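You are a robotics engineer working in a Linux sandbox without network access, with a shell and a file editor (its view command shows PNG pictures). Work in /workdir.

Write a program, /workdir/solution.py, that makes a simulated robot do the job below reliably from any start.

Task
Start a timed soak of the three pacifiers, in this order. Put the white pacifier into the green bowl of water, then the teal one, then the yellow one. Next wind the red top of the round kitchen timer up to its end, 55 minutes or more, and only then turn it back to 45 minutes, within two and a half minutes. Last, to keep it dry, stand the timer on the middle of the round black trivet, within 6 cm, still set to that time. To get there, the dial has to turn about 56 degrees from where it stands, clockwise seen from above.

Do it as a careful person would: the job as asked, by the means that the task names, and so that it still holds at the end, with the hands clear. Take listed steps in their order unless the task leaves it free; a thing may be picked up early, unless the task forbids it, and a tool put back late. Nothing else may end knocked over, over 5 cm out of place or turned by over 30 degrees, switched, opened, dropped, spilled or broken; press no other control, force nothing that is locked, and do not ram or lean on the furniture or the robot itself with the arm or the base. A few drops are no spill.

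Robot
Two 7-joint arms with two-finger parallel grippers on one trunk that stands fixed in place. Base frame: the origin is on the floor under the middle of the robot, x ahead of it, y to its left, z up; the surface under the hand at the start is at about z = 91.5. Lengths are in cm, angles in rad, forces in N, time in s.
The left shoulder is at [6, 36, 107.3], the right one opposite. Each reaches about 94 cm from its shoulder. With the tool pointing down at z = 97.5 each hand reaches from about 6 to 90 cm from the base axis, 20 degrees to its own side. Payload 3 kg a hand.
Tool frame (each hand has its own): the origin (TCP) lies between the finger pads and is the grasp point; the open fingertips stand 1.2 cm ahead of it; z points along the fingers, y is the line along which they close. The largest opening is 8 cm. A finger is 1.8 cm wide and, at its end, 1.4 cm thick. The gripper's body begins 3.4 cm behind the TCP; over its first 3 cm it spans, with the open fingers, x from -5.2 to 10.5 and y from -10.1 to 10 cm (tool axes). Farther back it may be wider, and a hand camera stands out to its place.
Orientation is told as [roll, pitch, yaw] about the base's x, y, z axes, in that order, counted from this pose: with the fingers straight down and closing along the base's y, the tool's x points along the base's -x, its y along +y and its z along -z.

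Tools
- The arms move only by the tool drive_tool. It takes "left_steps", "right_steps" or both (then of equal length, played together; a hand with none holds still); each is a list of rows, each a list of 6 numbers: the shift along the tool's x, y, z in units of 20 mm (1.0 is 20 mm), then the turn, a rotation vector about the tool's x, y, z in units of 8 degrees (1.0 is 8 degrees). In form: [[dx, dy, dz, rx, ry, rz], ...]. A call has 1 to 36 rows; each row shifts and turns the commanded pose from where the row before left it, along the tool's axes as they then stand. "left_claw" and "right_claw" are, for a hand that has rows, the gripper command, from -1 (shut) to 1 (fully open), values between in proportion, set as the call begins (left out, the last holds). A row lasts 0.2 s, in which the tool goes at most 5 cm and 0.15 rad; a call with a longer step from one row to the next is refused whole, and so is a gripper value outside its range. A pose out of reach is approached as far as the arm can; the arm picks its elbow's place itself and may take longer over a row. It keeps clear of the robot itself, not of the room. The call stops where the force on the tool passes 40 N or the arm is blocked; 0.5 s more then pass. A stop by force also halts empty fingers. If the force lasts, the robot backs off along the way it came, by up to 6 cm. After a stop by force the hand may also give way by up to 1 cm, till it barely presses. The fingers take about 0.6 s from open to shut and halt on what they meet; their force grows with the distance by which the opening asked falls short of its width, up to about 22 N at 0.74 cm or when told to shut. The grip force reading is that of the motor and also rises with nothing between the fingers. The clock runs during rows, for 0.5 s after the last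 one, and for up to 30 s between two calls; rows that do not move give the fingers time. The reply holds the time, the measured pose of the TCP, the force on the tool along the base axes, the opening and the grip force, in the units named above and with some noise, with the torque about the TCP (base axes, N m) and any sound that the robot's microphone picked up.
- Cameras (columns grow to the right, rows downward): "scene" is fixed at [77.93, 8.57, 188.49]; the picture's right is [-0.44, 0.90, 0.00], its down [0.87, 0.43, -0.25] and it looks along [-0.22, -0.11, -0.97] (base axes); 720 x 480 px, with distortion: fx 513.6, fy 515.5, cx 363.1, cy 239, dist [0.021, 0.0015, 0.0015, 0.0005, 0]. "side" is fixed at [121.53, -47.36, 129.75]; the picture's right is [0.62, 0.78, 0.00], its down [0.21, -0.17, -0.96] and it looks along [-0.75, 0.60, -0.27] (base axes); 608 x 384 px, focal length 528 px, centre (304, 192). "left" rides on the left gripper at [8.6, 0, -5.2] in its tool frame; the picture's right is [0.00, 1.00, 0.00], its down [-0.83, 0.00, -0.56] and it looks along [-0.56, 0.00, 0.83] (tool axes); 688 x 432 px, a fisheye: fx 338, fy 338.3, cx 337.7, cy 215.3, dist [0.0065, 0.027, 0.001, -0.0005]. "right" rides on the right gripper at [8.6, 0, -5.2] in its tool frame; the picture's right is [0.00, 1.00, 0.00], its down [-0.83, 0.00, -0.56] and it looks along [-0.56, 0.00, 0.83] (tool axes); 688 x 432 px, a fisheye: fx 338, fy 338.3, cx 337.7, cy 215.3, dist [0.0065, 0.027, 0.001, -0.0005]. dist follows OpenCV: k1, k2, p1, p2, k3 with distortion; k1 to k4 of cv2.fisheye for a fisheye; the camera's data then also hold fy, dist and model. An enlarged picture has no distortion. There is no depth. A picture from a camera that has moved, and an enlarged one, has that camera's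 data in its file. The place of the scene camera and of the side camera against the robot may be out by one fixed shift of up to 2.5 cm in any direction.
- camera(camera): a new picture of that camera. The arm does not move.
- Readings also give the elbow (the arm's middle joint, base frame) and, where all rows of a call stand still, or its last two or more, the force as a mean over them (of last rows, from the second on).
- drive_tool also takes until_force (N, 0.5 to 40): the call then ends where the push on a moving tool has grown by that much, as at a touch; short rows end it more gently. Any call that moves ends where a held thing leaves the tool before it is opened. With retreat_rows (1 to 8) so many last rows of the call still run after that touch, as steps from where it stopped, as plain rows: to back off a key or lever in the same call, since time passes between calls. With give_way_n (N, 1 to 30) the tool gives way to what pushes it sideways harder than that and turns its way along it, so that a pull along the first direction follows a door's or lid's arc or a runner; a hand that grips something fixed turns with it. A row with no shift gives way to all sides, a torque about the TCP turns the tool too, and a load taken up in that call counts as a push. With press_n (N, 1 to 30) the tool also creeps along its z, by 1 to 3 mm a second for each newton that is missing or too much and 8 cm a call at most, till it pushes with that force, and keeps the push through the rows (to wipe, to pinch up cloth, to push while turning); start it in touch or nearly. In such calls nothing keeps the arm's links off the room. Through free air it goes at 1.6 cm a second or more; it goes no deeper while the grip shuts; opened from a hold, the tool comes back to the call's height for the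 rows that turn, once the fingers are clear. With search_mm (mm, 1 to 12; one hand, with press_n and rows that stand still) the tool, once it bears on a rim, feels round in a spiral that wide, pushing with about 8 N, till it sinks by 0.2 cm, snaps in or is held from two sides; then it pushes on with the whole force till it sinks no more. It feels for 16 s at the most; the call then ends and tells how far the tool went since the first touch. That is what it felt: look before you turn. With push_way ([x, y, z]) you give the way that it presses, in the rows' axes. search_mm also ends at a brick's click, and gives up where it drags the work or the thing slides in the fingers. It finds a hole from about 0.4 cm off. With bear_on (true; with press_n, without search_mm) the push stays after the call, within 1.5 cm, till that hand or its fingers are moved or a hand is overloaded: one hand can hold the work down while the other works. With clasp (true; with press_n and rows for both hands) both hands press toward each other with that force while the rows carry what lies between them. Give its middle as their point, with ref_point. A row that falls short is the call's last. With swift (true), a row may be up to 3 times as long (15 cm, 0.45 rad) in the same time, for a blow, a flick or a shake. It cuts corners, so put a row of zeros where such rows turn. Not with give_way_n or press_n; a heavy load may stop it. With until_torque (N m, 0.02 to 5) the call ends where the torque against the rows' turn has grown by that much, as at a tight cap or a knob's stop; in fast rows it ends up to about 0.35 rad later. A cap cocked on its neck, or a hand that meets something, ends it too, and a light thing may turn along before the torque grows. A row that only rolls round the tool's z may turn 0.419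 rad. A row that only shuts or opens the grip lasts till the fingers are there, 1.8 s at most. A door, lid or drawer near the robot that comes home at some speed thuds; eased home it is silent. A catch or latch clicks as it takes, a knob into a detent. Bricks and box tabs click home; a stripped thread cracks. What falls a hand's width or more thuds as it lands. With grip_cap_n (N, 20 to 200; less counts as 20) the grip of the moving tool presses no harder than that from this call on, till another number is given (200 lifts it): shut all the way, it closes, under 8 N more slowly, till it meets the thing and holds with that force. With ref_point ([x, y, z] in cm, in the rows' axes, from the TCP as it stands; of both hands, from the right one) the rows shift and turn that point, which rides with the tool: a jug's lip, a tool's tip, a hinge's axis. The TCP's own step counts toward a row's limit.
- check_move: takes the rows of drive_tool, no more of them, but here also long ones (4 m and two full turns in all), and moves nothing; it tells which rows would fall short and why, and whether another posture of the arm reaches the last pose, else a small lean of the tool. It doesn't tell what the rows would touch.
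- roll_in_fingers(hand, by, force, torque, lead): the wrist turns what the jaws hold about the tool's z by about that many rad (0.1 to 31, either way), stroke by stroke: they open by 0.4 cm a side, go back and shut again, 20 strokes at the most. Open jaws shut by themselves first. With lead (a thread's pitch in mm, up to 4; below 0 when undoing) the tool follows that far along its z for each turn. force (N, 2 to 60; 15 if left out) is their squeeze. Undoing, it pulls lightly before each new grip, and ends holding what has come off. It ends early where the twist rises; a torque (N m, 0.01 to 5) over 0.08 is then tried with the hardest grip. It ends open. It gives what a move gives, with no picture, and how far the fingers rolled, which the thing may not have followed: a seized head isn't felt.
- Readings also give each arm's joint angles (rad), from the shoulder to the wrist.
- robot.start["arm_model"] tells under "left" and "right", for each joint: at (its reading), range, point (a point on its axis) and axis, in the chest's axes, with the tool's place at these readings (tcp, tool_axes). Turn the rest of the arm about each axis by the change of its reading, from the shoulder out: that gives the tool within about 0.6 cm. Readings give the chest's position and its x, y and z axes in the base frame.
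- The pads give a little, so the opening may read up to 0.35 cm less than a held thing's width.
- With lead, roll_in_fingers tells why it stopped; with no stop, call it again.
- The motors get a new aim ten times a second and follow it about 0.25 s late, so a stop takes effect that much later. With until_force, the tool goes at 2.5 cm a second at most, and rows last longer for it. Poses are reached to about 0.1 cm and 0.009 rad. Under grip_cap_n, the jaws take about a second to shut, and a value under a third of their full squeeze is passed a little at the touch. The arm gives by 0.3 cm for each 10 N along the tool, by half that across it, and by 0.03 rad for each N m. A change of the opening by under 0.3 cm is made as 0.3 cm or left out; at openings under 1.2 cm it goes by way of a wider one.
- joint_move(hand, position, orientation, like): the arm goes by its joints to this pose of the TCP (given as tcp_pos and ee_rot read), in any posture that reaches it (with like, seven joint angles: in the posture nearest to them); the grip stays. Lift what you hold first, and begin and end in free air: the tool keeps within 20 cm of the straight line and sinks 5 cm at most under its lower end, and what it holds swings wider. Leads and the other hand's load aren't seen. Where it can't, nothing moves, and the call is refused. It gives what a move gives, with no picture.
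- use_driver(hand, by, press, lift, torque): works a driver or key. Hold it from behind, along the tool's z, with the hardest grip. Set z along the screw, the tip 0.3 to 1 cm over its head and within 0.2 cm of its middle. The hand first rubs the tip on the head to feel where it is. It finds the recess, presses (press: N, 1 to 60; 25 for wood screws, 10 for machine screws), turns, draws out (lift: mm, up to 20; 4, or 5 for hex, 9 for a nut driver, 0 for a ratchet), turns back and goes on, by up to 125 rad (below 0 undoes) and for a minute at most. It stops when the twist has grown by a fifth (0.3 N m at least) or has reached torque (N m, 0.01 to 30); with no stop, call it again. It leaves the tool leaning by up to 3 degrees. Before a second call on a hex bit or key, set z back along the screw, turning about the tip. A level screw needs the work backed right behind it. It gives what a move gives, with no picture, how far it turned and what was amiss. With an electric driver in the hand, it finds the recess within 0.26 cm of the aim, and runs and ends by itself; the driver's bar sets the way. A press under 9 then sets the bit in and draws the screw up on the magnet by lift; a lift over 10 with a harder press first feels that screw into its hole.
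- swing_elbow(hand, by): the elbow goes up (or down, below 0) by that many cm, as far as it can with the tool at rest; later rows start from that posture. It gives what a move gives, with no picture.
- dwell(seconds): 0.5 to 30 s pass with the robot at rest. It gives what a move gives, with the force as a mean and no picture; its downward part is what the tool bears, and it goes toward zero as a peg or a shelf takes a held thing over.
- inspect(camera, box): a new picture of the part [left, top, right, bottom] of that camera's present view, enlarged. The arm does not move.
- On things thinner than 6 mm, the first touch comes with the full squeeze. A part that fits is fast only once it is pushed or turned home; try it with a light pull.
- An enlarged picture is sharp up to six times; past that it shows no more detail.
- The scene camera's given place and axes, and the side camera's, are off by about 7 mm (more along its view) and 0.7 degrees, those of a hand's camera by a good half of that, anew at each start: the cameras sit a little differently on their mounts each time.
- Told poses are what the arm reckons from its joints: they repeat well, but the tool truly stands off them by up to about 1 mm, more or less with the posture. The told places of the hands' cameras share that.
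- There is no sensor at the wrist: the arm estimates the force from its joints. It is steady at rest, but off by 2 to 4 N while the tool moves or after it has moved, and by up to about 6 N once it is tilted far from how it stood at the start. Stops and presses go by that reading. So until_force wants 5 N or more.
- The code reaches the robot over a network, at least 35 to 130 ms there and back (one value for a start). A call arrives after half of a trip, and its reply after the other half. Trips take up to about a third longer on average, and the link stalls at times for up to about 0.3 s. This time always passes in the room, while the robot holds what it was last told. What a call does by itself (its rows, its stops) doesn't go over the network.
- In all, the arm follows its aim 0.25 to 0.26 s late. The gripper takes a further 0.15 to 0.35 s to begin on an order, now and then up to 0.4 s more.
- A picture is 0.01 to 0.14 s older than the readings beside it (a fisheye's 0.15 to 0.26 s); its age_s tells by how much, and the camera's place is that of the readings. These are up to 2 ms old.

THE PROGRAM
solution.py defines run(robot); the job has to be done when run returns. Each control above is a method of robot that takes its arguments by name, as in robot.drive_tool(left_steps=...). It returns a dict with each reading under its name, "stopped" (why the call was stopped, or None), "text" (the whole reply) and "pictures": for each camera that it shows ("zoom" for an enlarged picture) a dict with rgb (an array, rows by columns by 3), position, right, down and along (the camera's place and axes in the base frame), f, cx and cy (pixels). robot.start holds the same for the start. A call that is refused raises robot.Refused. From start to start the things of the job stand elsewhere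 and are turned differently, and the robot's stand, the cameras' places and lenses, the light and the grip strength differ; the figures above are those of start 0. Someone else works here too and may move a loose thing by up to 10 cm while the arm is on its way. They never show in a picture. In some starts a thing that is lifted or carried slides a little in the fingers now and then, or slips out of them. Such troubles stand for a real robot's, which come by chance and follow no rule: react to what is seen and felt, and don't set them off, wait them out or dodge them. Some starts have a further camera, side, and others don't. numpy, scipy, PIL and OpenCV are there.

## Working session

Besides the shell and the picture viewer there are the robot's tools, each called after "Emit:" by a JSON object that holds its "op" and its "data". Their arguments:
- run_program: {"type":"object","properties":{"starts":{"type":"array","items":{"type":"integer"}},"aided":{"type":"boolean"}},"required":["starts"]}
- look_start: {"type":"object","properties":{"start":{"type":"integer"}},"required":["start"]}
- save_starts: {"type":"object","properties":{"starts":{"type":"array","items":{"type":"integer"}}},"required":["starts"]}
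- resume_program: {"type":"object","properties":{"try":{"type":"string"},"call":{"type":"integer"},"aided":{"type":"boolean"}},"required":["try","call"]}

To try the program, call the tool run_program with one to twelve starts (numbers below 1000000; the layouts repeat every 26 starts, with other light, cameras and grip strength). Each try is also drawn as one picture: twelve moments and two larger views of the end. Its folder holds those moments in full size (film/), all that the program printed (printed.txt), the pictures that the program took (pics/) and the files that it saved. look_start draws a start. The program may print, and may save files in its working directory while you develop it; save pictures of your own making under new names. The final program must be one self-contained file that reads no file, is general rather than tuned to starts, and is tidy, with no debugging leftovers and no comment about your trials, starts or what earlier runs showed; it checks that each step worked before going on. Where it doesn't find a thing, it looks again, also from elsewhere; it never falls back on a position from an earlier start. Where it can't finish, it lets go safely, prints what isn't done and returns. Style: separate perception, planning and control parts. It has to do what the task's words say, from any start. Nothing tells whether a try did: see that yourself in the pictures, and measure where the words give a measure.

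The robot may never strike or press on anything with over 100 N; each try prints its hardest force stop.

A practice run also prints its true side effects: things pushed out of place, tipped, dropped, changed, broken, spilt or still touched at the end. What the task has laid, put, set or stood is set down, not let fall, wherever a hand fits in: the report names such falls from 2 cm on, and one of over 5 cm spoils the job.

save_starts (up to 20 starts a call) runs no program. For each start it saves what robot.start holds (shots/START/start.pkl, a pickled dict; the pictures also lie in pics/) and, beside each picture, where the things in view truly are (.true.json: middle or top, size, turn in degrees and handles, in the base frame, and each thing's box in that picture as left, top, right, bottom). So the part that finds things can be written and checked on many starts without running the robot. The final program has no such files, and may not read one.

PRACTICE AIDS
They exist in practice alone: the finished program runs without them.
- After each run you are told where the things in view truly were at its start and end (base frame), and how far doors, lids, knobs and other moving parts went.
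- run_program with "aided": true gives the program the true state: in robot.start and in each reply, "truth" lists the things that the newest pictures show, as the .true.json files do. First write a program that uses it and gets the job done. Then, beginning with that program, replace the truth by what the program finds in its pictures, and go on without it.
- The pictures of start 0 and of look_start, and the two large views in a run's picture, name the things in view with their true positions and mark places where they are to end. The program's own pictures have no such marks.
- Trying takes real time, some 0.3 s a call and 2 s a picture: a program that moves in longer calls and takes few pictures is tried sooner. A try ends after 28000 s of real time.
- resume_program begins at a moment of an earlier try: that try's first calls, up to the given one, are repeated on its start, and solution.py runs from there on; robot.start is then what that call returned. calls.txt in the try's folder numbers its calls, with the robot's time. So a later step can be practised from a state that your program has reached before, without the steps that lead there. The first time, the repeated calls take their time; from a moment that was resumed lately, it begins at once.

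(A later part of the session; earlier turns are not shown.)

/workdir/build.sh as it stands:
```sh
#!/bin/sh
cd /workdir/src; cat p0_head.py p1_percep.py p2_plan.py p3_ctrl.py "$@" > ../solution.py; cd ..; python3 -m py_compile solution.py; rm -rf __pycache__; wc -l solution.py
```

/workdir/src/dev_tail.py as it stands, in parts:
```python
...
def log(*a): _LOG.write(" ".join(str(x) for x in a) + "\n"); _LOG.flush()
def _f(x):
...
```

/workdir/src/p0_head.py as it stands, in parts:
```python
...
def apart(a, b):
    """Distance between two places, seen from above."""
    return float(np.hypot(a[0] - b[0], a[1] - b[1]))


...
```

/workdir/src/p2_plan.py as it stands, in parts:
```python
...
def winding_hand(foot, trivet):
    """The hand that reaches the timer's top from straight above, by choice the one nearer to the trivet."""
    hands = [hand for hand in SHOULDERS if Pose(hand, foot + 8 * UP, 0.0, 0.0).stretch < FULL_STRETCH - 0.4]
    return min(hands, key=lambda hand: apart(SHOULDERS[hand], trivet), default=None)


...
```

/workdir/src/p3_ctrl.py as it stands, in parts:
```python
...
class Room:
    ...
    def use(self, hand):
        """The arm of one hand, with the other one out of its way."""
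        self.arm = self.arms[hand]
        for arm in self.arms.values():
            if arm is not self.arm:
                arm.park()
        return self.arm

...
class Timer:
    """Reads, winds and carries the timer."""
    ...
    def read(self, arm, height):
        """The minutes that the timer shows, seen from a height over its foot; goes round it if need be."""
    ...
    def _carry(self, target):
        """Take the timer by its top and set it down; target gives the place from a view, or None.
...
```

```bash
cd /workdir; cat src/p3_ctrl.py
```

```text
# ---------------------------------------------------------------------------
# Control
# ---------------------------------------------------------------------------

CRUISE = COUNTER + 11  # a TCP height at which hand and load pass over the bowl and the timer
BRISK = 3.3  # cm a row, through free air
STILL = [0.0] * 6


class Unfinished(Exception):
    """A step that could not be done."""


class Arm:
    """One arm with its gripper and its camera."""

    def __init__(self, robot, hand):
        self.robot, self.hand = robot, hand
        self.mounts = []
        self._note(robot.start)
        self._calibrate(robot.start["pictures"][hand])

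    def _note(self, reply):
        self.axes = Rotation.from_euler("xyz", reply[self.hand + "_ee_rot"]).as_matrix() @ DOWN
        yaw, lean, _ = Rotation.from_matrix(self.axes @ DOWN).as_euler("ZYX")
        place = np.array(reply[self.hand + "_tcp_pos"], float)
        self.pose = Pose(self.hand, place, unwrapped(self.hand, place, yaw), lean)
        self.opening = reply[self.hand + "_gripper_width"]
        self.time = reply["time"]

    def _calibrate(self, picture):
        if self.opening > 3.5 and len(self.mounts) < 3:
            error = mount_error(View(picture), self.pose.place, self.axes, self.opening)
            if error is not None:
                self.mounts.append(error)

    def _view(self, picture):
        return View(picture, self.axes @ np.median(self.mounts or [np.zeros(3)], axis=0))

    def look(self):
        picture = self.robot.camera(camera=self.hand)["pictures"][self.hand]
        self._calibrate(picture)
        return self._view(picture)

    def zoom(self, view, centre, radius):
        """An enlarged picture of a ball in the present view."""
        size = np.array(view.rgb.shape[1::-1])
        half = view.focal[0] * radius / np.linalg.norm(centre - view.origin) * size / size[1]
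        middle = np.clip(view.project(centre), half, size - half)
        box = [int(value) for value in np.clip(np.r_[middle - half, middle + half], 0, np.r_[size, size])]
        return self._view(self.robot.inspect(camera=self.hand, box=box)["pictures"]["zoom"])

    def _drive(self, rows, opening=None, **options):
        if opening is not None:
            options[self.hand + "_claw"] = opening / 4 - 1
        reply = self.robot.drive_tool(**{self.hand + "_steps": rows}, **options)
        self._note(reply)
        return not reply["stopped"]

    def _rows(self, goal, pace):
        rows, place, axes = [], self.pose.place, self.axes
        for pose in self.pose.way_to(goal, pace):
            shift = capped(axes.T @ (pose.place - place), 4.8)
            spin = capped(Rotation.from_matrix(axes.T @ pose.axes).as_rotvec(), 0.145)
            rows.append([*(shift / 2).tolist(), *(np.degrees(spin) / 8).tolist()])
            place, axes = place + axes @ shift, axes @ Rotation.from_rotvec(spin).as_matrix()
        return rows

    def is_at(self, goal, slack=0.15):
        turn = np.hypot(goal.yaw - self.pose.yaw, goal.lean - self.pose.lean)
        return np.linalg.norm(goal.place - self.pose.place) < slack and turn < slack / 5

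    def move(self, goal, pace=BRISK, opening=None, touch=None):
        """Go straight to a pose at pace cm a row, ending at a push of touch N; tells if it got there."""
        options = {"until_force": touch} if touch else {}
        for _ in range(2):
            rows = self._rows(goal, pace) + [STILL]
            for first in range(0, len(rows), 20):
                if not self._drive(rows[first:first + 20], opening, **options):
                    return False
                opening = None
            if self.is_at(goal, 0.25):
                return True
        return self.is_at(goal, 0.6)

    def travel(self, goal, pace=BRISK, opening=None, over=CRUISE):
        """Go to a pose by way of a safe height: up, across, down."""
        if apart(goal.place, self.pose.place) < 1.5 and abs(goal.yaw - self.pose.yaw) < 0.3:
            return self.move(goal, pace, opening)
        top = max(over, goal.place[2], self.pose.place[2])
        if self.pose.place[2] < top - 1:
            self.move(self.pose.at_z(top).within_reach(), pace)
        if goal.place[2] < top - 1:
            if not self.move(goal.at_z(top).within_reach(), pace, opening):
                return False
        return self.move(goal, pace, opening)

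    def rise(self, z, pace=2.0):
        """Go up to a height, unless the tool is there already."""
        if self.pose.place[2] < z - 0.3:
            self.move(self.pose.at_z(z).within_reach(FULL_STRETCH), pace)

    def survey(self, place, opening=None):
        """A view straight down on a place."""
        self.rise(CRUISE)
        self.travel(survey_pose(self.hand, place), opening=opening)
        return self.look()

    def park(self):
        """Go beside the work; by the joints where the straight way is barred."""
        goal = parking_pose(self.hand, self.pose.yaw)
        if apart(goal.place, self.pose.place) > 3:
            self.rise(COUNTER + 20, BRISK)
            if not self.move(goal) and self.pose.place[2] > COUNTER + 19:
                self._note(self.robot.joint_move(hand=self.hand, position=goal.place.tolist(), orientation=[0, 0, 0],
                                                 like=self.robot.start[self.hand + "_joint angles"]))

    def grip(self, opening):
        self._drive([STILL], opening)
        return self.opening

    def press_and_roll(self, turn, force):
        """Bear down along the tool and roll it clockwise, seen from above."""
        count = int(abs(np.degrees(turn)) / 10) + 1
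        roll = [0.0] * 5 + [float(np.degrees(turn) / count / 8)]
        self._drive([STILL] * 6 + [roll] * count + [STILL], press_n=force)


class Room:
    """Both arms and where the things were last seen."""

    def __init__(self, robot):
        self.robot = robot
        self.arms = {hand: Arm(robot, hand) for hand in SHOULDERS}
        self.arm = self.arms["right"]  # the one in use
        self.places = {}
        self.load = None  # the pose in which the held thing was taken
        self.vacated = []  # places on the counter from which something was taken
        self.doubts = []  # (name, place) of finds that a close look did not bear out

    def others(self, *names):
        return {name: place for name, place in self.places.items() if name not in names}

    def use(self, hand):
        """The arm of one hand, with the other one out of its way."""
        self.arm = self.arms[hand]
        for arm in self.arms.values():
            if arm is not self.arm:
                arm.park()
        return self.arm

    def holds(self, least):
        """Whether the load is still between the fingers, told by their opening."""
        if self.arms[self.load.hand].opening < least:
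            self.load = None
        return self.load is not None

    def unload(self, pose):
        """Lower the load till it bears, at a pose like the one in which it was taken, and let go."""
        arm = self.use(pose.hand)
        arm.travel(pose.at_z(CRUISE).within_reach(), 2.0)
        arm.move(pose.shifted(-0.3 * UP), 0.5, touch=6)
        arm.grip(min(arm.opening + 2, 8.0))
        self.load = None

    def overview(self):
        for arm in self.arms.values():
            arm.park()
        return View(self.robot.camera(camera="scene")["pictures"]["scene"])

    def spot(self, view, name, near=WORK_MIDDLE, half=50, least=0.0):
        """Look for a thing in a view and keep its place; gives the find's score, or 0 where there is none."""
        rated = [(score - 0.08 * sum(other == name and apart(place, at) < 3 for other, at in self.doubts), place)
                 for place, score in find(view, name, near, half) if in_workspace(place)]
        score, place = max(rated, key=lambda pair: pair[0], default=(0, None))
        if score <= max(least, SCORES[name][0]):
            return 0.0
        self.places[name] = place
        return score

    def refresh(self, view, name, half=12):
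        """Follow a thing near its last place; tells if it was there."""
        return name in self.places and self.spot(view, name, self.places[name], half) > 0

    def _lookouts(self, last):
        """Views for a search, each with the middle and the half width of what it covers."""
        if last is not None:
            yield self.arm.survey(last), last, 20
        yield self.overview(), WORK_MIDDLE, 50
        for place in SURVEY_PLACES:
            yield self.use(nearest_hand(place)).survey(place), place, 25

    def search(self, name):
        """Find a thing anew: round its last place, from the scene camera, then over the whole counter."""
        hand, best = self.arm.hand, 0.0
        for view, near, half in self._lookouts(self.places.pop(name, None)):
            best = self.spot(view, name, near, half, best) or best
            if best > SCORES[name][1]:
                break
        self.use(hand)
        if not best:
            raise Unfinished(f"the {name}{' pacifier' if name in COLOURS else ''} was not found")

    def leave(self):
        """Set down whatever is still held where it was taken, and draw both hands clear."""
        if self.load:
            self.unload(self.load)
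        for arm in self.arms.values():
            arm.park()

    def know(self, *names):
        """Search for those of some things whose places aren't known."""
        for name in names:
            if name not in self.places:
                self.search(name)


class Soak:
    """Puts pacifiers into the bowl."""

    LEAST_WIDTH = 0.4  # of a held pacifier

    def __init__(self, room):
        self.room = room
        self.clutter = np.zeros((0, 2))  # where the pacifiers in the bowl lie, from its middle
        self.missed = []  # poses from which the present pacifier was not seen or not caught

    def put_in(self, colour):
        room = self.room
        self.missed = []
        for _ in range(14):
            room.know("bowl", colour)
            released = False
            if self._beside_bowl(colour):
                if not self._pick(colour):
                    room.search(colour)
                    continue
                released = self._release_in_bowl(room.arm)
            if self._lies_in_bowl(colour, released):
                return
        raise Unfinished(f"the {colour} pacifier could not be put into the bowl")

    def _beside_bowl(self, colour):
        return apart(self.room.places[colour], self.room.places["bowl"]) > BOWL_RADIUS - 1.5

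    def _missed_near(self, place):
        return [pose for pose in self.missed if apart(pose.place, place) < 3]

    def _aim(self, colour):
        """Look at a pacifier from over its grasp till grip and place are settled; gives both, or None."""
        room = self.room
        grip, aim = PINCH, room.places[colour]
        for _ in range(4):
            pose = plan_grasp(room.arm.hand, aim, grip, room.others(colour), self._missed_near(aim))
            over = (pose or survey_pose(nearest_hand(aim), aim)).at_z(CRUISE + 1).within_reach()
            room.use(over.hand).travel(over, opening=grip.wide)
            view = room.arm.look()
            room.refresh(view, "bowl")
            room.refresh(view, "timer")
            seen = sight_pacifier(view, colour, room.places[colour], 5.0)
            if seen is None:
                room.doubts.append((colour, aim))
                break
            room.places[colour] = seen.bulb
            fallen = apart(seen.bulb, seen.middle) > 1.0
            change = len(self._missed_near(seen.middle)) % 3 == 2
            planned_grip, planned_aim = grip, aim
            grip, aim = (CLASP, seen.middle) if fallen != change else (PINCH, seen.bulb)
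            if pose and grip == planned_grip and apart(aim, planned_aim) < 1.5:
                return grip, pose.shifted(at_height(aim - planned_aim, 0))
        self.missed.append(over._replace(place=aim))
        return None

    def _pick(self, colour):
        """Take a pacifier and lift it; tells if the hand holds it."""
        room, grasp = self.room, self._aim(colour)
        if grasp is None:
            return False
        arm, (grip, pose) = room.arm, grasp
        arm.move(pose.at_z(CRUISE))
        arm.move(pose, 1.0, touch=8)
        if arm.is_at(pose, 0.6):
            arm.grip(grip.snug)
            if self.LEAST_WIDTH < arm.grip(0) < grip.snug:
                room.vacated.append(pose.place)
                room.load = arm.pose
                arm.rise(CRUISE)
                if room.holds(self.LEAST_WIDTH):
                    return True
            else:
                arm.grip(grip.wide)
        self.missed.append(pose)
        return False

    def _release_in_bowl(self, arm):
        """Lower the held pacifier onto the bowl's floor and let go; tells if it was held until then."""
        room, taken = self.room, self.room.load
        lowest = max(taken.place[2] + 0.3, COUNTER + 2.7)
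        blocked = []
        for _ in range(9):
            bowl = room.places["bowl"]
            pose = plan_release(arm.hand, bowl, self.clutter, blocked, taken.lean, arm.opening + 1.4)
            arm.travel((pose or survey_pose(arm.hand, bowl)).at_z(CRUISE).within_reach(), 2.5)
            if not room.holds(self.LEAST_WIDTH):
                return False
            if not room.refresh(arm.look(), "bowl", 15):
                room.search("bowl")
                continue
            if apart(room.places["bowl"], bowl) > 1.0:
                continue
            if pose is None:
                break
            pose = pose.shifted(room.places["bowl"] - bowl).at_z(lowest)
            bowl = room.places["bowl"]
            arm.move(pose.at_z(CRUISE - 0.8), 2.0)
            arm.move(pose, 0.5, touch=5 + 1.5 * len(blocked))
            if not room.holds(self.LEAST_WIDTH):
                return False
            if room.refresh(arm.look(), "bowl", 15) and apart(room.places["bowl"], bowl) < 1.2:
                if arm.pose.place[2] < lowest + 2.2 or len(blocked) == 3:
                    arm.grip(arm.opening + 1.4)
                    room.load = None
                    return True
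                blocked.append(pose)
            arm.rise(CRUISE)
        self._pass_on(taken)
        return False

    def _pass_on(self, taken):
        """Set the held pacifier down where both hands reach it."""
        room = self.room
        spot = free_spot(room.vacated, room.others(), lambda at: all(reaches_into(hand, at) for hand in SHOULDERS))
        if spot is None:
            raise Unfinished("the bowl could not be reached")
        room.unload(taken._replace(place=at_height(spot, taken.place[2]), yaw=outward_yaw(taken.hand, spot)))

    def _lies_in_bowl(self, colour, released):
        """Whether a pacifier is in the bowl, by two of three signs; else leave its place up to date.

        The signs: it was let go in the bowl, it shows in the bowl, it doesn't show beside the bowl.
        """
        room = self.room
        view = room.arm.survey(room.places["bowl"], 8.0)
        inside = room.refresh(view, "bowl", 15) and bowl_holds(view, room.places["bowl"], colour)
        beside = room.spot(view, colour, room.places["bowl"], 25, SCORES[colour][1]) and self._beside_bowl(colour)
        if sum([released, bool(inside), not beside]) >= 2:
            self.clutter = bowl_clutter(view, room.places["bowl"])
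            del room.places[colour]
            return True
        if not beside:
            room.search(colour)
        return False


class Timer:
    """Reads, winds and carries the timer."""

    LEAST_WIDTH = 5.6  # of its top, when held

    def __init__(self, room):
        self.room = room
        self.mark = None  # the way in which the base's red mark faces
        self.expected = (40.0, 52.0)  # about 56 degrees short of its end, and running down
        self.wound_at = None

    @property
    def foot(self):
        return self.room.places["timer"]

    def _locate(self, view, half=14):
        """Fit the timer near its last place, on the counter or on the trivet; tells if it stands there."""
        room, fits = self.room, []
        trivet = room.places["trivet"]
        for floor in (COUNTER, COUNTER + TRIVET_HEIGHT):
            for place, _ in find_cap(view, self.foot, half, floor)[:1]:
                foot, share = fit_cap(view, place)
                if (apart(foot, trivet) < TRIVET_RADIUS) == (floor > COUNTER) and share > 0.45:
                    fits.append((share, foot))
        if fits:
            room.places["timer"] = max(fits, key=lambda fit: fit[0])[1]
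        return bool(fits)

    def _facing(self):
        """The side from which to look first: the mark's, or else the one away from the trivet."""
        if self.mark is not None:
            return self.mark
        return float(np.arctan2(*(self.foot - self.room.places["trivet"])[1::-1]))

    def read(self, arm, height):
        """The minutes that the timer shows, seen from a height over its foot; goes round it if need be."""
        room, turn = self.room, 0.0
        for _ in range(12):
            foot, facing = self.foot, self._facing() + turn
            arm.travel(reading_pose(arm.hand, foot, facing, height), over=foot[2] + height)
            view = arm.look()
            if height > 12:
                room.refresh(view, "trivet")
            if not self._locate(view):
                room.doubts.append(("timer", foot))
                room.search("timer")
                height = 16
                continue
            if apart(self.foot, foot) > 4:
                continue
            dial = read_dial(arm.zoom(view, self.foot + 4 * UP, 3.6), self.foot, self.expected)
            if dial.minutes is not None:
                self.mark, self.expected = dial.mark, (dial.minutes - 3, dial.minutes + 2)
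                return dial.minutes
            if dial.mark is not None and abs(wrap(dial.mark - facing)) > 0.3:
                self.mark, turn = dial.mark, 0.0
            else:
                turn += 1.2 if dial.mark is None else 0.4
        raise Unfinished("the timer could not be read")

    def _stroke(self, arm, minutes):
        """Turn the top by some minutes with the fingertips, bearing down so that the base holds still."""
        turn = float(np.clip(np.radians(6 * minutes), -1.5, 1.5))
        foot = self.foot
        pose = Pose(arm.hand, foot + 8 * UP, stroke_yaw(arm.hand, foot, turn, arm.pose.yaw), 0.0)
        if not arm.travel(pose, opening=5.2, over=pose.place[2]):
            return
        arm.move(pose.at_z(foot[2] + 6.5), 0.4, touch=6)
        touching = abs(arm.pose.place[2] - foot[2] - 7.1) < 0.45
        if touching and self._locate(arm.look(), 4) and apart(self.foot, arm.pose.place) < 0.35:
            arm.press_and_roll(turn, 28)
            low, high = self.expected
            self.expected = (low + min(minutes, 0), high + max(minutes, 0))
        arm.move(arm.pose.at_z(foot[2] + 8.4), 1.0)

    def _winding_arm(self):
        """An arm that can wind the timer where it stands on the counter; it is brought there if need be."""
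        room = self.room
        for _ in range(4):
            hand = winding_hand(self.foot, room.places["trivet"])
            if hand and self.foot[2] < COUNTER + 1:
                return room.use(hand)
            spot = free_spot(room.vacated, room.others("timer"), lambda at: winding_hand(at, at))
            if spot is None:
                break
            self._carry(lambda view: spot)
        raise Unfinished("the timer could not be brought within reach")

    def set(self):
        """Wind the top up to its end, then turn it back to 45 minutes."""
        room = self.room
        room.know("timer", "trivet")
        arm = room.use(winding_hand(self.foot, room.places["trivet"]) or nearest_hand(self.foot))
        minutes = self.read(arm, 16)
        room.vacated.append(self.foot)
        for _ in range(14):
            if minutes > 56.7 and self.wound_at is None:
                self.wound_at = arm.time
            if self.wound_at is not None and arm.time - self.wound_at > 140:
                self.wound_at = None
            if self.wound_at is not None and 44.8 < minutes < 46.1:
                return
            arm = self._winding_arm()
            if apart(arm.pose.place, self.foot) < 15:
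                self._stroke(arm, (58.1 if self.wound_at is None else 45.4) - minutes)
            minutes = self.read(arm, 8)
        raise Unfinished("the timer could not be set")

    def _carry(self, target):
        """Take the timer by its top and set it down; target gives the place from a view, or None.

        Tells whether it was set down there, and leaves the timer's place up to date.
        """
        room = self.room
        things = room.others("timer", "trivet")
        foot, goal = self.foot, target(None)
        plan = plan_timer_carry(foot, goal, things, self._facing())
        if plan is None:
            raise Unfinished("the timer is out of reach")
        take, put = plan
        arm = room.use(take.hand)
        done = self._take(arm, take) and self._set_down(arm, put, goal, target)
        arm.grip(8.0)
        arm.rise(COUNTER + 16)
        if not self._locate(arm.look()):
            room.search("timer")
        return done

    def _take(self, arm, pose):
        planned = self.foot
        arm.travel(pose.shifted(3.5 * UP).within_reach(), opening=8.0)
        if not self._locate(arm.look()) or np.linalg.norm(self.foot - planned) > 2.5:
            return False
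        pose = pose.shifted(self.foot - planned)
        arm.move(pose.shifted(3.0 * UP))
        arm.move(pose, 1.0, touch=8)
        if not (arm.is_at(pose, 0.5) and self._locate(arm.look(), 4) and apart(self.foot, pose.place) < 0.5):
            return False
        if not self.LEAST_WIDTH < arm.grip(0) < 6.6:
            return False
        self.room.load = arm.pose
        arm.rise(COUNTER + TRIVET_HEIGHT + DIAL_GRIP_HEIGHT + 1.8, 1.5)
        return self.room.holds(self.LEAST_WIDTH)

    def _set_down(self, arm, pose, goal, target):
        room = self.room
        taken, height, force = arm.pose, arm.pose.place[2], 5
        for _ in range(6):
            arm.travel(pose.at_z(height), 2.0, over=height)
            room.places["timer"] = at_height(arm.pose.place, COUNTER)
            if not room.holds(self.LEAST_WIDTH):
                return False
            seen = target(arm.look())
            if seen is None:
                room.search("trivet")
                seen = room.places["trivet"]
            pose, moved, goal = pose.shifted(seen - goal), apart(seen, goal), seen
            if moved > 1.0:
                continue
            arm.move(pose.shifted(-0.6 * UP), 0.4, touch=force)
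            if not room.holds(self.LEAST_WIDTH):
                return False
            seen = target(arm.look())
            if seen is not None and apart(seen, goal) < 2.0:
                if arm.pose.place[2] < pose.place[2] + 0.7 or force > 8:
                    room.load = None
                    room.places["timer"] = at_height(arm.pose.place, goal[2])
                    if self.mark is not None:
                        self.mark += arm.pose.yaw - taken.yaw
                    return True
                force += 2
            arm.rise(height)
        raise Unfinished("the timer could not be set down")

    def stand_on_trivet(self):
        """Carry the timer to the trivet's middle and see that it stands there, still set."""
        room = self.room

        def trivet(view):
            return room.places["trivet"] if view is None or room.refresh(view, "trivet", 13) else None

        for _ in range(6):
            if not self._carry(trivet):
                continue
            minutes = self.read(room.use(winding_hand(self.foot, self.foot) or nearest_hand(self.foot)), 16)
            if abs(minutes - 45) > 1.7:
                self.set()
            elif apart(self.foot, room.places["trivet"]) < 3:
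                return
        raise Unfinished("the timer could not be stood on the trivet")


def run(robot):
    room = Room(robot)
    soak, timer = Soak(room), Timer(room)
    steps = [(f"put the {colour} pacifier into the bowl", lambda colour=colour: soak.put_in(colour))
             for colour in COLOURS]
    steps += [("set the timer", timer.set), ("stand the timer on the trivet", timer.stand_on_trivet)]
    try:
        view = room.overview()
        for name in OUTLINES:
            room.spot(view, name)
        while steps:
            steps[0][1]()
            print("done:", steps.pop(0)[0])
    except (Unfinished, robot.Refused) as trouble:
        print(f"stopped: {trouble}; not done:", ", ".join(name for name, _ in steps))
    try:
        room.leave()
    except robot.Refused as trouble:
        print(f"the hands could not be drawn clear: {trouble}")
```

```bash
cd /workdir; cat src/dev_tail.py; echo -----; cat src/dev_drop2.py; echo -----; cat src/dev_drop.py; echo ----; cat dev/ed.py; cat dev/lib.py; cat dev/ev.py; cat dev/v3.py; ls; ls tries 2>/dev/null | tail
```

```text
# ---- development logging
import pickle, traceback, time as _time
_LOG = open("log.txt", "w"); _PICS = []; _STATE = {"t": 0.0, "last": None}
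def log(*a): _LOG.write(" ".join(str(x) for x in a) + "\n"); _LOG.flush()
def _f(x):
    if isinstance(x, Pose): return f"<{x.hand[0]} {_f(x.place)} y{x.yaw:.2f} l{x.lean:.2f}>"
    if isinstance(x, Sighting): return f"S({_f(x.bulb)} m{_f(x.middle)} {x.score:.2f})"
    if isinstance(x, np.ndarray): return "[" + " ".join(f"{v:.2f}" for v in x.ravel()[:6]) + "]"
    if isinstance(x, (float, np.floating)): return f"{x:.2f}"
    if isinstance(x, (list, tuple)): return "(" + ", ".join(_f(v) for v in x[:4]) + ")"
    if isinstance(x, (View, dict, Room, Soak, Timer)) or callable(x): return ""
    if isinstance(x, Arm): return x.hand[0]
    return str(x)
def _trace(owner, name, before=False):
    fn = getattr(owner, name) if owner else globals()[name]
    def wrapped(*a, **k):
        args = " ".join(s for s in [_f(x) for x in a] + [f"{n}={_f(v)}" for n, v in k.items()] if s)
        if before: log(f"{_STATE['t']:.1f} >> {name} {args}")
        r = fn(*a, **k)
        extra = f" at {_f(a[0].pose)} w{a[0].opening}" + ("" if r or "touch" in k else " " + str(_STATE["last"][a[0].hand + "_joint angles"])) if owner is Arm and name in ("move", "press_and_roll") and (not r or "touch" in k) else ""
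        if not (name == "move" and not extra) and not (before and r is None): log(f"{_STATE['t']:.1f} {name} {args} -> {_f(r)}{extra}")
        return r
    setattr(owner, name, wrapped) if owner else globals().__setitem__(name, wrapped)
for _n in ("mount_error", "find", "sight_pacifier", "plan_grasp", "bowl_holds", "fit_cap", "read_dial"): _trace(None, _n)
for _n in ("move", "grip", "press_and_roll"): _trace(Arm, _n)
for _o, _n in ((Room, "search"), (Soak, "put_in"), (Soak, "_pick"), (Soak, "_release_in_bowl"), (Soak, "_lies_in_bowl"), (Room, "unload"), (Timer, "set"), (Timer, "read"), (Timer, "_stroke"), (Timer, "_carry")): _trace(_o, _n, True)
class _Proxy:
    def __init__(s, r): s.r = r; s.Refused = r.Refused; s.start = r.start; s.n = 0; _STATE["last"] = r.start
    def __getattr__(s, name):
        def call(**k):
            hook = globals().get("_hook")
            rep = hook(s.r, name, k) if hook else getattr(s.r, name)(**k); s.n += 1
            if "left_tcp_pos" in rep: _STATE["t"] = rep["time"]; _STATE["last"] = {a: b for a, b in rep.items() if a not in ("pictures", "truth", "text")}
            if rep.get("stopped"): log("   STOP call", s.n, rep["stopped"][:70], rep["left_force"], rep["right_force"])
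            for l in rep["text"].split("\n"):
                if "sound" in l or "heard" in l: log("   SOUND", l)
            for cam, p in rep.get("pictures", {}).items():
                q = dict(p); q["rgb"] = cv2.imencode(".png", np.ascontiguousarray(p["rgb"]))[1]
                _PICS.append(dict(cam=cam, pic=q, truth=rep.get("truth"), last={a: b for a, b in _STATE["last"].items() if a not in ("pictures", "truth", "text")}, call=s.n))
                d = [t["now"] for t in rep.get("truth") or [] if t["name"] == "dial"]
                log(f"   pic{len(_PICS) - 1} call{s.n} {cam}", f"dial {d[0] / 6:.2f}" if d and cam == "zoom" else "", " ".join(f"{t['name'][:3]}{t['centre']}t{t['tilt']}" for t in rep.get("truth") or [] if t["name"] == "pacifier" and t["tilt"] > 8 and t["centre"][2] < 94.2 or t["name"] == "kitchen timer" and t["tilt"] > 2))
            return rep
        return call
_run = run
def run(robot):
    try: _run(_Proxy(robot))
    except Exception: log(traceback.format_exc()); raise
    finally: log("END", _STATE["t"], "cpu", round(_time.process_time(), 1)); pickle.dump(_PICS, open("pics.pkl", "wb"))
-----

# ---- timer drop tests
_rng = np.random.default_rng()
_drops = dict(n=0)
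_sd = Timer._set_down
def _dropping(self, arm, pose, goal, target):
    _drops["n"] += 1
    if _drops["n"] <= 4 and apart(arm.pose.place, goal) > 8:
        way = at_height(arm.pose.place - goal, 0); way /= np.linalg.norm(way)
        r = _rng.uniform(7.5, 11.5); z = arm.pose.place[2]
        arm.move(arm.pose._replace(place=at_height(goal + (r + 3) * way, z)), 2.0)
        arm.move(arm.pose._replace(place=at_height(goal + (r - 5) * way, z)), 2.0, opening=6.9); arm.grip(0)
        log("   DROPPED at", round(r, 1))
        self.room.load = None; self.room.places["timer"] = at_height(arm.pose.place, COUNTER)
        return False
    return _sd(self, arm, pose, goal, target)
Timer._set_down = _dropping
Soak.put_in = lambda self, colour: None
_set = Timer.set
def _setting(self):
    if _drops["n"]: raise Unfinished("test ends")
    self.read(self.room.use("left"), 16)
Timer.set = _setting
-----

# ---- drop tests
_rng = np.random.default_rng()
_drops = dict(n=0)
_rel = Soak._release_in_bowl
def _dropping(self, arm):
    _drops["n"] += 1
    if _drops["n"] % 4:
        arm.look(); log("   HELD", arm.opening)
        things = self.room.others(_drops["colour"]); bowl = things["bowl"]
        start = _drops["home"]
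        for _ in range(500):
            p = at_height(start + _rng.uniform(0, 1) * (bowl - start) + _rng.normal(0, 3, 3), CRUISE)
            if all(apart(p, q) > OUTLINES[n][0] + 4 for n, q in things.items()) and p[0] > 57: break
        goal = Pose(arm.hand, p, outward_yaw(arm.hand, p), float(np.clip(arm.pose.lean + _rng.choice([0.4, 0.6]), 0, 0.9)))
        arm.travel(goal.within_reach(), 2.5); log("   CARRIED", arm.opening)
        arm.grip(arm.opening + 2); arm.grip(0)
        log("   DROPPED"); self.missed = []
    return _rel(self, arm)
Soak._release_in_bowl = _dropping
_put = Soak.put_in
def _putting(self, colour):
    _drops["colour"] = colour; _drops["home"] = self.room.places[colour]; _drops["n"] = 0
    try: _put(self, colour)
    except Unfinished as e: log("UNFINISHED", e)
Soak.put_in = _putting
def _end(self): raise Unfinished("test ends")
Timer.set = _end
----
P0,P1,P2,P3=['/workdir/src/'+n for n in('p0_head.py','p1_percep.py','p2_plan.py','p3_ctrl.py')]
def sub(path, old, new):
    t=open(path).read(); assert t.count(old)==1,(path,old[:50],t.count(old)); open(path,'w').write(t.replace(old,new))
def between(path, a, b, new):
    t=open(path).read(); i=t.index(a); j=t.index(b,i); open(path,'w').write(t[:i]+new+t[j:])
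import sys
sys.path.insert(0,'/workdir/dev')
exec(open('/workdir/src/p0_head.py').read()+open('/workdir/src/p1_percep.py').read())
from data import *
from mont import montage
def views(pat='005'):
    for name,L in logs(pat):
        err={}
        for l in L:
            h=l['cam']
            if h=='scene': yield name,l,View(l['pic']); continue
            t,R,w=tool(l['last'],h)
            if h not in err: err[h]=mount_error(View(l['pic']),t,R,w)
            yield name,l,View(l['pic'],R@err[h])
def bgr(x): return (np.clip(x,0,1)*255).astype(np.uint8)[:,:,::-1].copy() if x.ndim==3 else cv2.cvtColor((np.clip(x,0,1)*255).astype(np.uint8),cv2.COLOR_GRAY2BGR)
import pickle
def pics(d):
    P=pickle.load(open(f'/workdir/runs/{d}/pics.pkl','rb'))
    for p in P: p['pic']['rgb']=cv2.imdecode(p['pic']['rgb'],1)
    return P
def tr(p,name):
    for t in p['truth'] or []:
        if t['name']==name: return t
import sys,glob,re,pickle,numpy as np
for d in sorted(glob.glob(f'/workdir/runs/{sys.argv[1]}_start*')):
    L=open(d+'/log.txt').read().split('\n'); t='\n'.join(L)
    n=lambda p: len(re.findall(p,t))
    ev=[l[:120] for l in L if re.search(r'>> search|>> unload|_lies_in_bowl \w+ False|_lies_in.*-> False|SOUND|left the tool|passed its limit|blocked|Traceback|sight_pac.*None|read_dial.*None|bowl_holds.*False|_pick.*False|_carry.*False|bowl \w -> False|move \w <[^>]*>( [\d.]+)?( [\d.]+| None)? -> False',l)]
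    rel=[f'{float(b)-float(a):.1f}' for a,b in re.findall(r'move \w <\w \[\S+ \S+ (\S+)\][^\n]*0.50 touch[^\n]*at <\w \[\S+ \S+ (\S+)\]',t)]
    print(d.split('_start')[-1],'picks',n('>> _pick'),'rel',*rel,'strokes',n('>> _stroke'),'reads',*re.findall(r'read \w \d+ -> ([\d.]+)',t),'grips',*re.findall(r'grip \w 0 -> (\S+)',t),L[-2])
    for e in ev[:int(sys.argv[2]) if len(sys.argv)>2 else 8]: print('     ',e)
from lib import *
P=pics(sys.argv[1]); idx=[int(x) for x in sys.argv[2].split(',')]
montage([P[i]['pic']['rgb'][:,:,::-1].copy() for i in idx],'m1.png',int(sys.argv[4]) if len(sys.argv)>4 else 3,float(sys.argv[3]) if len(sys.argv)>3 else .85,[str(i) for i in idx])
build.sh
dev
pics
runs
shots
solution.py
src
src_bak1
src_bak2
start0
```

```bash
cd /workdir; cat > src/dev_fetch.py <<'EOF'

# ---- fetch and re-set tests
_flags = dict(moved=False, waited=False)
_set = Timer.set
def _setting(self):
    room = self.room
    if not _flags["moved"]:
        _flags["moved"] = True
        self.read(room.use("left"), 16)
        home = self.foot
        far = home + np.array([10.0, np.random.default_rng().uniform(-2, 2), 0])
        if apart(far, room.places["bowl"]) > 12.5:
            self._carry(lambda view: far)
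            log("   MOVED TO", _f(self.foot), "winding hand", winding_hand(self.foot, room.places["trivet"]))
            room.places["timer"] = home; self.mark = None
        _set(self)
        if np.random.default_rng().uniform() < 0.6:
            for _ in range(5): room.robot.dwell(seconds=30)
            log("   WAITED")
    else:
        _set(self)
Timer.set = _setting
EOF
./build.sh dev_tail.py dev_fetch.py
```

```text
1301 solution.py
```

Emit:
{"op": "run_program", "data": {"starts": [1,3,5,8,11,14], "aided": true}}

```text
start 1: the program ran to its end; ended at 435 s after 193 calls; force stops 0; side effects: none; picture: runs/018_start1/film.png
truly, at the start (base frame, cm): pacifier middle [70.0, -18.4, 93.5], turned 0.0 degrees; cereal bowl middle [92.9, -21.6, 94.3], turned 99.0 degrees; pacifier middle [86.0, -3.4, 93.5], turned 0.0 degrees; pacifier middle [68.0, -28.4, 93.5], turned 0.0 degrees; dial middle [73.0, -3.0, 96.3], turned to 289.3 degrees (shut 0.0, open 355.0); kitchen timer middle [73.0, -3.0, 93.2], turned 0.0 degrees; trivet top [73.0, 16.0, 93.3], turned 0.0 degrees; bottle teat middle [75.5, 32.0, 105.1], turned 0.0 degrees; trivet middle [73.0, 16.0, 92.4], turned 0.0 degrees
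truly, at the end (base frame, cm): pacifier middle [91.4, -21.4, 94.7], turned 11.0 degrees; cereal bowl middle [92.9, -21.6, 94.3], turned 100.0 degrees; pacifier middle [93.5, -18.1, 94.8], turned -23.0 degrees; pacifier middle [95.1, -22.0, 94.6], turned 17.0 degrees; dial middle [68.0, -28.0, 96.3], turned to 255.4 degrees (shut 0.0, open 355.0); kitchen timer middle [68.0, -28.0, 93.2], turned 176.0 degrees; trivet top [73.0, 16.0, 93.3], turned 0.0 degrees; bottle teat middle [75.5, 32.0, 105.1], turned 0.0 degrees; paper towel middle [56.2, -59.5, 91.6], its own corners [[44.0, -56.0, 91.5], [58.4, -72.0, 91.5], [68.4, -63.0, 91.7], [54.0, -47.0, 91.5]], 100% lying open; baby bottle middle [75.5, 32.0, 97.6], turned 0.0 degrees
truly, parts that move: dial turns from 0 (shut) to 355 (open) degrees: 289.3 at the start, 255.4 to 341.3 on the way, 255.4 at the end; muffin box lid turns from 0 (shut) to 150 (open) degrees: -0 at the start, -0 to -0 on the way, -0 at the end
done: put the white pacifier into the bowl
done: put the teal pacifier into the bowl
done: put the yellow pacifier into the bowl
done: set the timer
stopped: the timer could not be set down; not done: stand the timer on the trivet

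start 3: the program ran to its end; ended at 460 s after 234 calls; force stops 0; side effects: none; picture: runs/018_start3/film.png
truly, at the start (base frame, cm): pacifier middle [65.0, -8.4, 93.5], turned 0.0 degrees; cereal bowl middle [83.1, -8.0, 94.3], turned 148.0 degrees; pacifier middle [81.0, 6.6, 93.5], turned 0.0 degrees; pacifier middle [63.0, -18.4, 93.5], turned 0.0 degrees; dial middle [68.0, 7.0, 96.3], turned to 289.3 degrees (shut 0.0, open 355.0); kitchen timer middle [68.0, 7.0, 93.2], turned 0.0 degrees; trivet top [68.0, 26.0, 93.3], turned 0.0 degrees; bottle teat middle [70.5, 42.0, 105.1], turned 0.0 degrees; trivet middle [68.0, 26.0, 92.4], turned 0.0 degrees; baby bottle middle [70.5, 42.0, 97.6], turned 0.0 degrees; walnut middle [84.2, 23.5, 93.0], turned -180.0 degrees; walnut middle [85.2, 20.6, 93.0], turned -6.0 degrees; nut tub lid middle [89.5, 22.0, 96.4], turned 20.0 degrees; walnut middle [86.4, 17.5, 93.0], turned -9.0 degrees; muffin middle [74.0, -43.6, 95.4]; muffin box lid middle [80.1, -42.0, 98.4], turned to -0.0 degrees (shut 0.0, open 150.0)
truly, at the end (base frame, cm): pacifier middle [82.0, -6.2, 94.5], turned -1.0 degrees; cereal bowl middle [83.1, -8.0, 94.3], turned 149.0 degrees; pacifier middle [86.3, -7.2, 94.4], turned -47.0 degrees; pacifier middle [81.7, -8.7, 94.7], turned -16.0 degrees; dial middle [68.0, 25.8, 98.1], turned to 268.5 degrees (shut 0.0, open 355.0); kitchen timer middle [68.0, 25.8, 95.0], turned -3.0 degrees; trivet top [68.0, 26.0, 93.3], turned 0.0 degrees; bottle teat middle [70.5, 42.0, 105.1], turned 0.0 degrees; paper towel middle [51.2, -49.5, 91.6], its own corners [[39.0, -46.0, 91.5], [53.4, -62.0, 91.5], [63.4, -53.0, 91.7], [49.0, -37.0, 91.5]], 100% lying open;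 baby bottle middle [70.5, 42.0, 97.6], turned 0.0 degrees; muffin middle [69.9, -50.5, 95.4]; trivet middle [68.0, 26.0, 92.4], turned 0.0 degrees; muffin middle [74.0, -43.6, 95.4]
truly, parts that move: dial turns from 0 (shut) to 355 (open) degrees: 289.3 at the start, 250.9 to 347.6 on the way, 268.5 at the end; muffin box lid turns from 0 (shut) to 150 (open) degrees: -0 at the start, -0 to -0 on the way, -0 at the end
done: put the white pacifier into the bowl
done: put the teal pacifier into the bowl
done: put the yellow pacifier into the bowl
done: set the timer
done: stand the timer on the trivet

start 5: the program ran to its end; ended at 189 s after 128 calls; force stops 0; side effects: none; picture: runs/018_start5/film.png
truly, at the start (base frame, cm): pacifier middle [65.0, -13.4, 93.5], turned 0.0 degrees; cereal bowl middle [84.9, -14.4, 94.3], turned -156.0 degrees; pacifier middle [81.0, 1.6, 93.5], turned 0.0 degrees; pacifier middle [63.0, -23.4, 93.5], turned 0.0 degrees; dial middle [68.0, 2.0, 96.3], turned to 289.3 degrees (shut 0.0, open 355.0); kitchen timer middle [68.0, 2.0, 93.2], turned 0.0 degrees; trivet top [67.3, 16.0, 93.3], turned -176.0 degrees; muffin middle [74.0, -48.6, 95.4]; muffin box lid middle [80.1, -47.0, 98.4], turned to -0.0 degrees (shut 0.0, open 150.0); bottle teat middle [70.5, 37.0, 105.1], turned 0.0 degrees; muffin middle [69.9, -55.5, 95.4]; trivet middle [67.3, 16.0, 92.4], turned -176.0 degrees; paper towel middle [51.2, -54.5, 91.6], its own corners [[39.0, -51.0, 91.5], [53.4, -67.0, 91.5], [63.4, -58.0, 91.7], [49.0, -42.0, 91.5]], 100% lying open; muffin box middle [80.0, -47.0, 93.5], turned 59.0 degrees; muffin middle [85.6, -46.0, 95.4]; muffin middle [81.4, -53.0, 95.4]
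truly, at the end (base frame, cm): pacifier middle [83.6, -12.1, 94.4], turned -28.0 degrees; cereal bowl middle [84.9, -14.3, 94.3], turned -156.0 degrees; pacifier middle [87.5, -15.6, 94.5], turned -30.0 degrees; pacifier middle [83.6, -16.2, 94.8], turned 19.0 degrees; dial middle [78.1, 2.2, 96.3], turned to 271.7 degrees (shut 0.0, open 355.0); kitchen timer middle [78.1, 2.2, 93.2], turned 64.0 degrees; trivet top [67.3, 16.0, 93.3], turned -176.0 degrees; bottle teat middle [70.5, 37.0, 105.1], turned 0.0 degrees; paper towel middle [51.2, -54.5, 91.6], its own corners [[39.0, -51.0, 91.5], [53.4, -67.0, 91.5], [63.4, -58.0, 91.7], [49.0, -42.0, 91.5]], 100% lying open; baby bottle middle [70.5, 37.0, 97.6], turned 0.0 degrees; muffin middle [69.9, -55.5, 95.4]
truly, parts that move: dial turns from 0 (shut) to 355 (open) degrees: 289.3 at the start, 271.7 to 289.3 on the way, 271.7 at the end; muffin box lid turns from 0 (shut) to 150 (open) degrees: -0 at the start, -0 to -0 on the way, -0 at the end
done: put the white pacifier into the bowl
done: put the teal pacifier into the bowl
done: put the yellow pacifier into the bowl
stopped: the timer could not be read; not done: set the timer, stand the timer on the trivet

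start 8: the program ran to its end; ended at 186 s after 135 calls; force stops 0; side effects: none; picture: runs/018_start8/film.png
truly, at the start (base frame, cm): pacifier middle [65.0, -13.4, 93.5], turned 0.0 degrees; cereal bowl middle [87.3, -12.1, 94.3], turned 19.0 degrees; pacifier middle [81.0, 1.6, 93.5], turned 0.0 degrees; pacifier middle [63.0, -23.4, 93.5], turned 0.0 degrees; dial middle [68.0, 2.0, 96.3], turned to 289.3 degrees (shut 0.0, open 355.0); kitchen timer middle [68.0, 2.0, 93.2], turned 0.0 degrees; trivet top [68.0, 21.0, 93.3], turned 0.0 degrees; bottle teat middle [70.5, 37.0, 105.1], turned 0.0 degrees; trivet middle [68.0, 21.0, 92.4], turned 0.0 degrees; baby bottle middle [70.5, 37.0, 97.6], turned 0.0 degrees; paper towel middle [51.2, -54.5, 91.6], its own corners [[39.0, -51.0, 91.5], [53.4, -67.0, 91.5], [63.4, -58.0, 91.7], [49.0, -42.0, 91.5]], 100% lying open; muffin middle [74.0, -48.6, 95.4]; walnut middle [84.2, 18.5, 93.0], turned -180.0 degrees; muffin middle [69.9, -55.5, 95.4]; walnut middle [85.2, 15.6, 93.0], turned -6.0 degrees; muffin box lid middle [80.1, -47.0, 98.4], turned to -0.0 degrees (shut 0.0, open 150.0)
truly, at the end (base frame, cm): pacifier middle [84.8, -12.5, 94.7], turned -9.0 degrees; cereal bowl middle [87.3, -12.1, 94.3], turned 20.0 degrees; pacifier middle [87.2, -9.0, 94.5], turned 22.0 degrees; pacifier middle [88.0, -12.8, 94.5], turned 30.0 degrees; dial middle [68.0, 20.8, 98.1], turned to 271.9 degrees (shut 0.0, open 355.0); kitchen timer middle [68.0, 20.8, 95.0], turned -2.0 degrees; trivet top [68.0, 21.0, 93.3], turned 0.0 degrees; bottle teat middle [70.5, 37.0, 105.1], turned 0.0 degrees; paper towel middle [51.2, -54.5, 91.6], its own corners [[39.0, -51.0, 91.5], [53.4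, -67.0, 91.5], [63.4, -58.0, 91.7], [49.0, -42.0, 91.5]], 100% lying open; baby bottle middle [70.5, 37.0, 97.6], turned 0.0 degrees; muffin middle [69.9, -55.5, 95.4]; trivet middle [68.0, 21.0, 92.4], turned 0.0 degrees
truly, parts that move: dial turns from 0 (shut) to 355 (open) degrees: 289.3 at the start, 271.9 to 355 on the way, 271.9 at the end; muffin box lid turns from 0 (shut) to 150 (open) degrees: -0 at the start, -0 to -0 on the way, -0 at the end
done: put the white pacifier into the bowl
done: put the teal pacifier into the bowl
done: put the yellow pacifier into the bowl
done: set the timer
done: stand the timer on the trivet

start 11: the program ran to its end; ended at 454 s after 235 calls; force stops 0; side effects: none; picture: runs/018_start11/film.png
truly, at the start (base frame, cm): pacifier middle [60.0, -8.4, 93.5], turned 0.0 degrees; cereal bowl middle [86.6, -8.3, 94.3], turned -79.0 degrees; pacifier middle [76.0, 6.6, 93.5], turned 0.0 degrees; pacifier middle [58.0, -18.4, 93.5], turned 0.0 degrees; dial middle [63.0, 7.0, 96.3], turned to 289.3 degrees (shut 0.0, open 355.0); kitchen timer middle [63.0, 7.0, 93.2], turned 0.0 degrees; trivet top [63.0, 26.0, 93.3], turned 0.0 degrees; trivet middle [63.0, 26.0, 92.4], turned 0.0 degrees; bottle teat middle [65.5, 42.0, 105.1], turned 0.0 degrees; muffin box lid middle [75.1, -42.0, 98.4], turned to -0.0 degrees (shut 0.0, open 150.0); muffin middle [69.0, -43.6, 95.4]; baby bottle middle [65.5, 42.0, 97.6], turned 0.0 degrees; muffin middle [64.9, -50.5, 95.4]; muffin box middle [75.0, -42.0, 93.5], turned 59.0 degrees; muffin middle [80.6, -41.0, 95.4]; muffin middle [84.8, -34.1, 95.4]
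truly, at the end (base frame, cm): pacifier middle [86.6, -7.9, 94.4], turned -9.0 degrees; cereal bowl middle [86.5, -8.3, 94.3], turned -78.0 degrees; pacifier middle [84.8, -6.8, 94.6], turned -15.0 degrees; pacifier middle [88.7, -7.1, 94.5], turned 7.0 degrees; dial middle [62.9, 26.1, 98.1], turned to 267.3 degrees (shut 0.0, open 355.0); kitchen timer middle [62.9, 26.1, 95.0], turned -17.0 degrees; trivet top [63.0, 26.0, 93.3], turned 0.0 degrees; bottle teat middle [65.5, 42.0, 105.1], turned 0.0 degrees; paper towel middle [46.2, -49.5, 91.6], its own corners [[34.0, -46.0, 91.5], [48.4, -62.0, 91.5], [58.4, -53.0, 91.7], [44.0, -37.0, 91.5]], 100% lying open; baby bottle middle [65.5, 42.0, 97.6], turned 0.0 degrees; muffin middle [64.9, -50.5, 95.4]; trivet middle [63.0, 26.0, 92.4], turned 0.0 degrees; muffin middle [69.0, -43.6, 95.4]; muffin box lid middle [75.1, -42.0, 98.4], turned to -0.0 degrees (shut 0.0, open 150.0)
truly, parts that move: dial turns from 0 (shut) to 355 (open) degrees: 289.3 at the start, 253.3 to 350.6 on the way, 267.3 at the end; muffin box lid turns from 0 (shut) to 150 (open) degrees: -0 at the start, -0 to -0 on the way, -0 at the end
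done: put the white pacifier into the bowl
done: put the teal pacifier into the bowl
done: put the yellow pacifier into the bowl
done: set the timer
done: stand the timer on the trivet

start 14: the program ran to its end; ended at 454 s after 223 calls; force stops 0; side effects: none; picture: runs/018_start14/film.png
truly, at the start (base frame, cm): pacifier middle [60.0, -13.4, 93.5], turned 0.0 degrees; cereal bowl middle [83.4, -16.1, 94.3], turned -67.0 degrees; pacifier middle [76.0, 1.6, 93.5], turned 0.0 degrees; pacifier middle [58.0, -23.4, 93.5], turned 0.0 degrees; dial middle [63.0, 2.0, 96.3], turned to 289.3 degrees (shut 0.0, open 355.0); kitchen timer middle [63.0, 2.0, 93.2], turned 0.0 degrees; trivet top [63.0, 21.0, 93.3], turned 0.0 degrees; bottle teat middle [65.5, 37.0, 105.1], turned 0.0 degrees; muffin middle [69.0, -48.6, 95.4]; muffin box lid middle [75.1, -47.0, 98.4], turned to -0.0 degrees (shut 0.0, open 150.0); trivet middle [63.0, 21.0, 92.4], turned 0.0 degrees; paper towel middle [46.2, -54.5, 91.6], its own corners [[34.0, -51.0, 91.5], [48.4, -67.0, 91.5], [58.4, -58.0, 91.7], [44.0, -42.0, 91.5]], 100% lying open; muffin middle [64.9, -55.5, 95.4]; baby bottle middle [65.5, 37.0, 97.6], turned 0.0 degrees; muffin box middle [75.0, -47.0, 93.5], turned 59.0 degrees; muffin middle [80.6, -46.0, 95.4]
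truly, at the end (base frame, cm): pacifier middle [82.7, -14.3, 94.5], turned -48.0 degrees; cereal bowl middle [83.4, -16.1, 94.3], turned -67.0 degrees; pacifier middle [86.1, -15.3, 94.4], turned -25.0 degrees; pacifier middle [82.7, -18.4, 94.8], turned 5.0 degrees; dial middle [63.0, 21.1, 98.1], turned to 268.4 degrees (shut 0.0, open 355.0); kitchen timer middle [63.0, 21.1, 95.0], turned 22.0 degrees; trivet top [63.0, 21.0, 93.3], turned 0.0 degrees; bottle teat middle [65.5, 37.0, 105.1], turned 0.0 degrees; paper towel middle [46.2, -54.5, 91.6], its own corners [[34.0, -51.0, 91.5], [48.4, -67.0, 91.5], [58.4, -58.0, 91.7], [44.0, -42.0, 91.5]], 100% lying open; baby bottle middle [65.5, 37.0, 97.6], turned 0.0 degrees; muffin middle [64.9, -55.5, 95.4]; muffin middle [69.0, -48.6, 95.4]; trivet middle [63.0, 21.0, 92.4], turned 0.0 degrees; muffin box lid middle [75.1, -47.0, 98.4], turned to -0.0 degrees (shut 0.0, open 150.0)
truly, parts that move: dial turns from 0 (shut) to 355 (open) degrees: 289.3 at the start, 255.4 to 348 on the way, 268.4 at the end; muffin box lid turns from 0 (shut) to 150 (open) degrees: -0 at the start, -0 to -0 on the way, -0 at the end
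done: put the white pacifier into the bowl
done: put the teal pacifier into the bowl
done: put the yellow pacifier into the bowl
done: set the timer
done: stand the timer on the trivet
```

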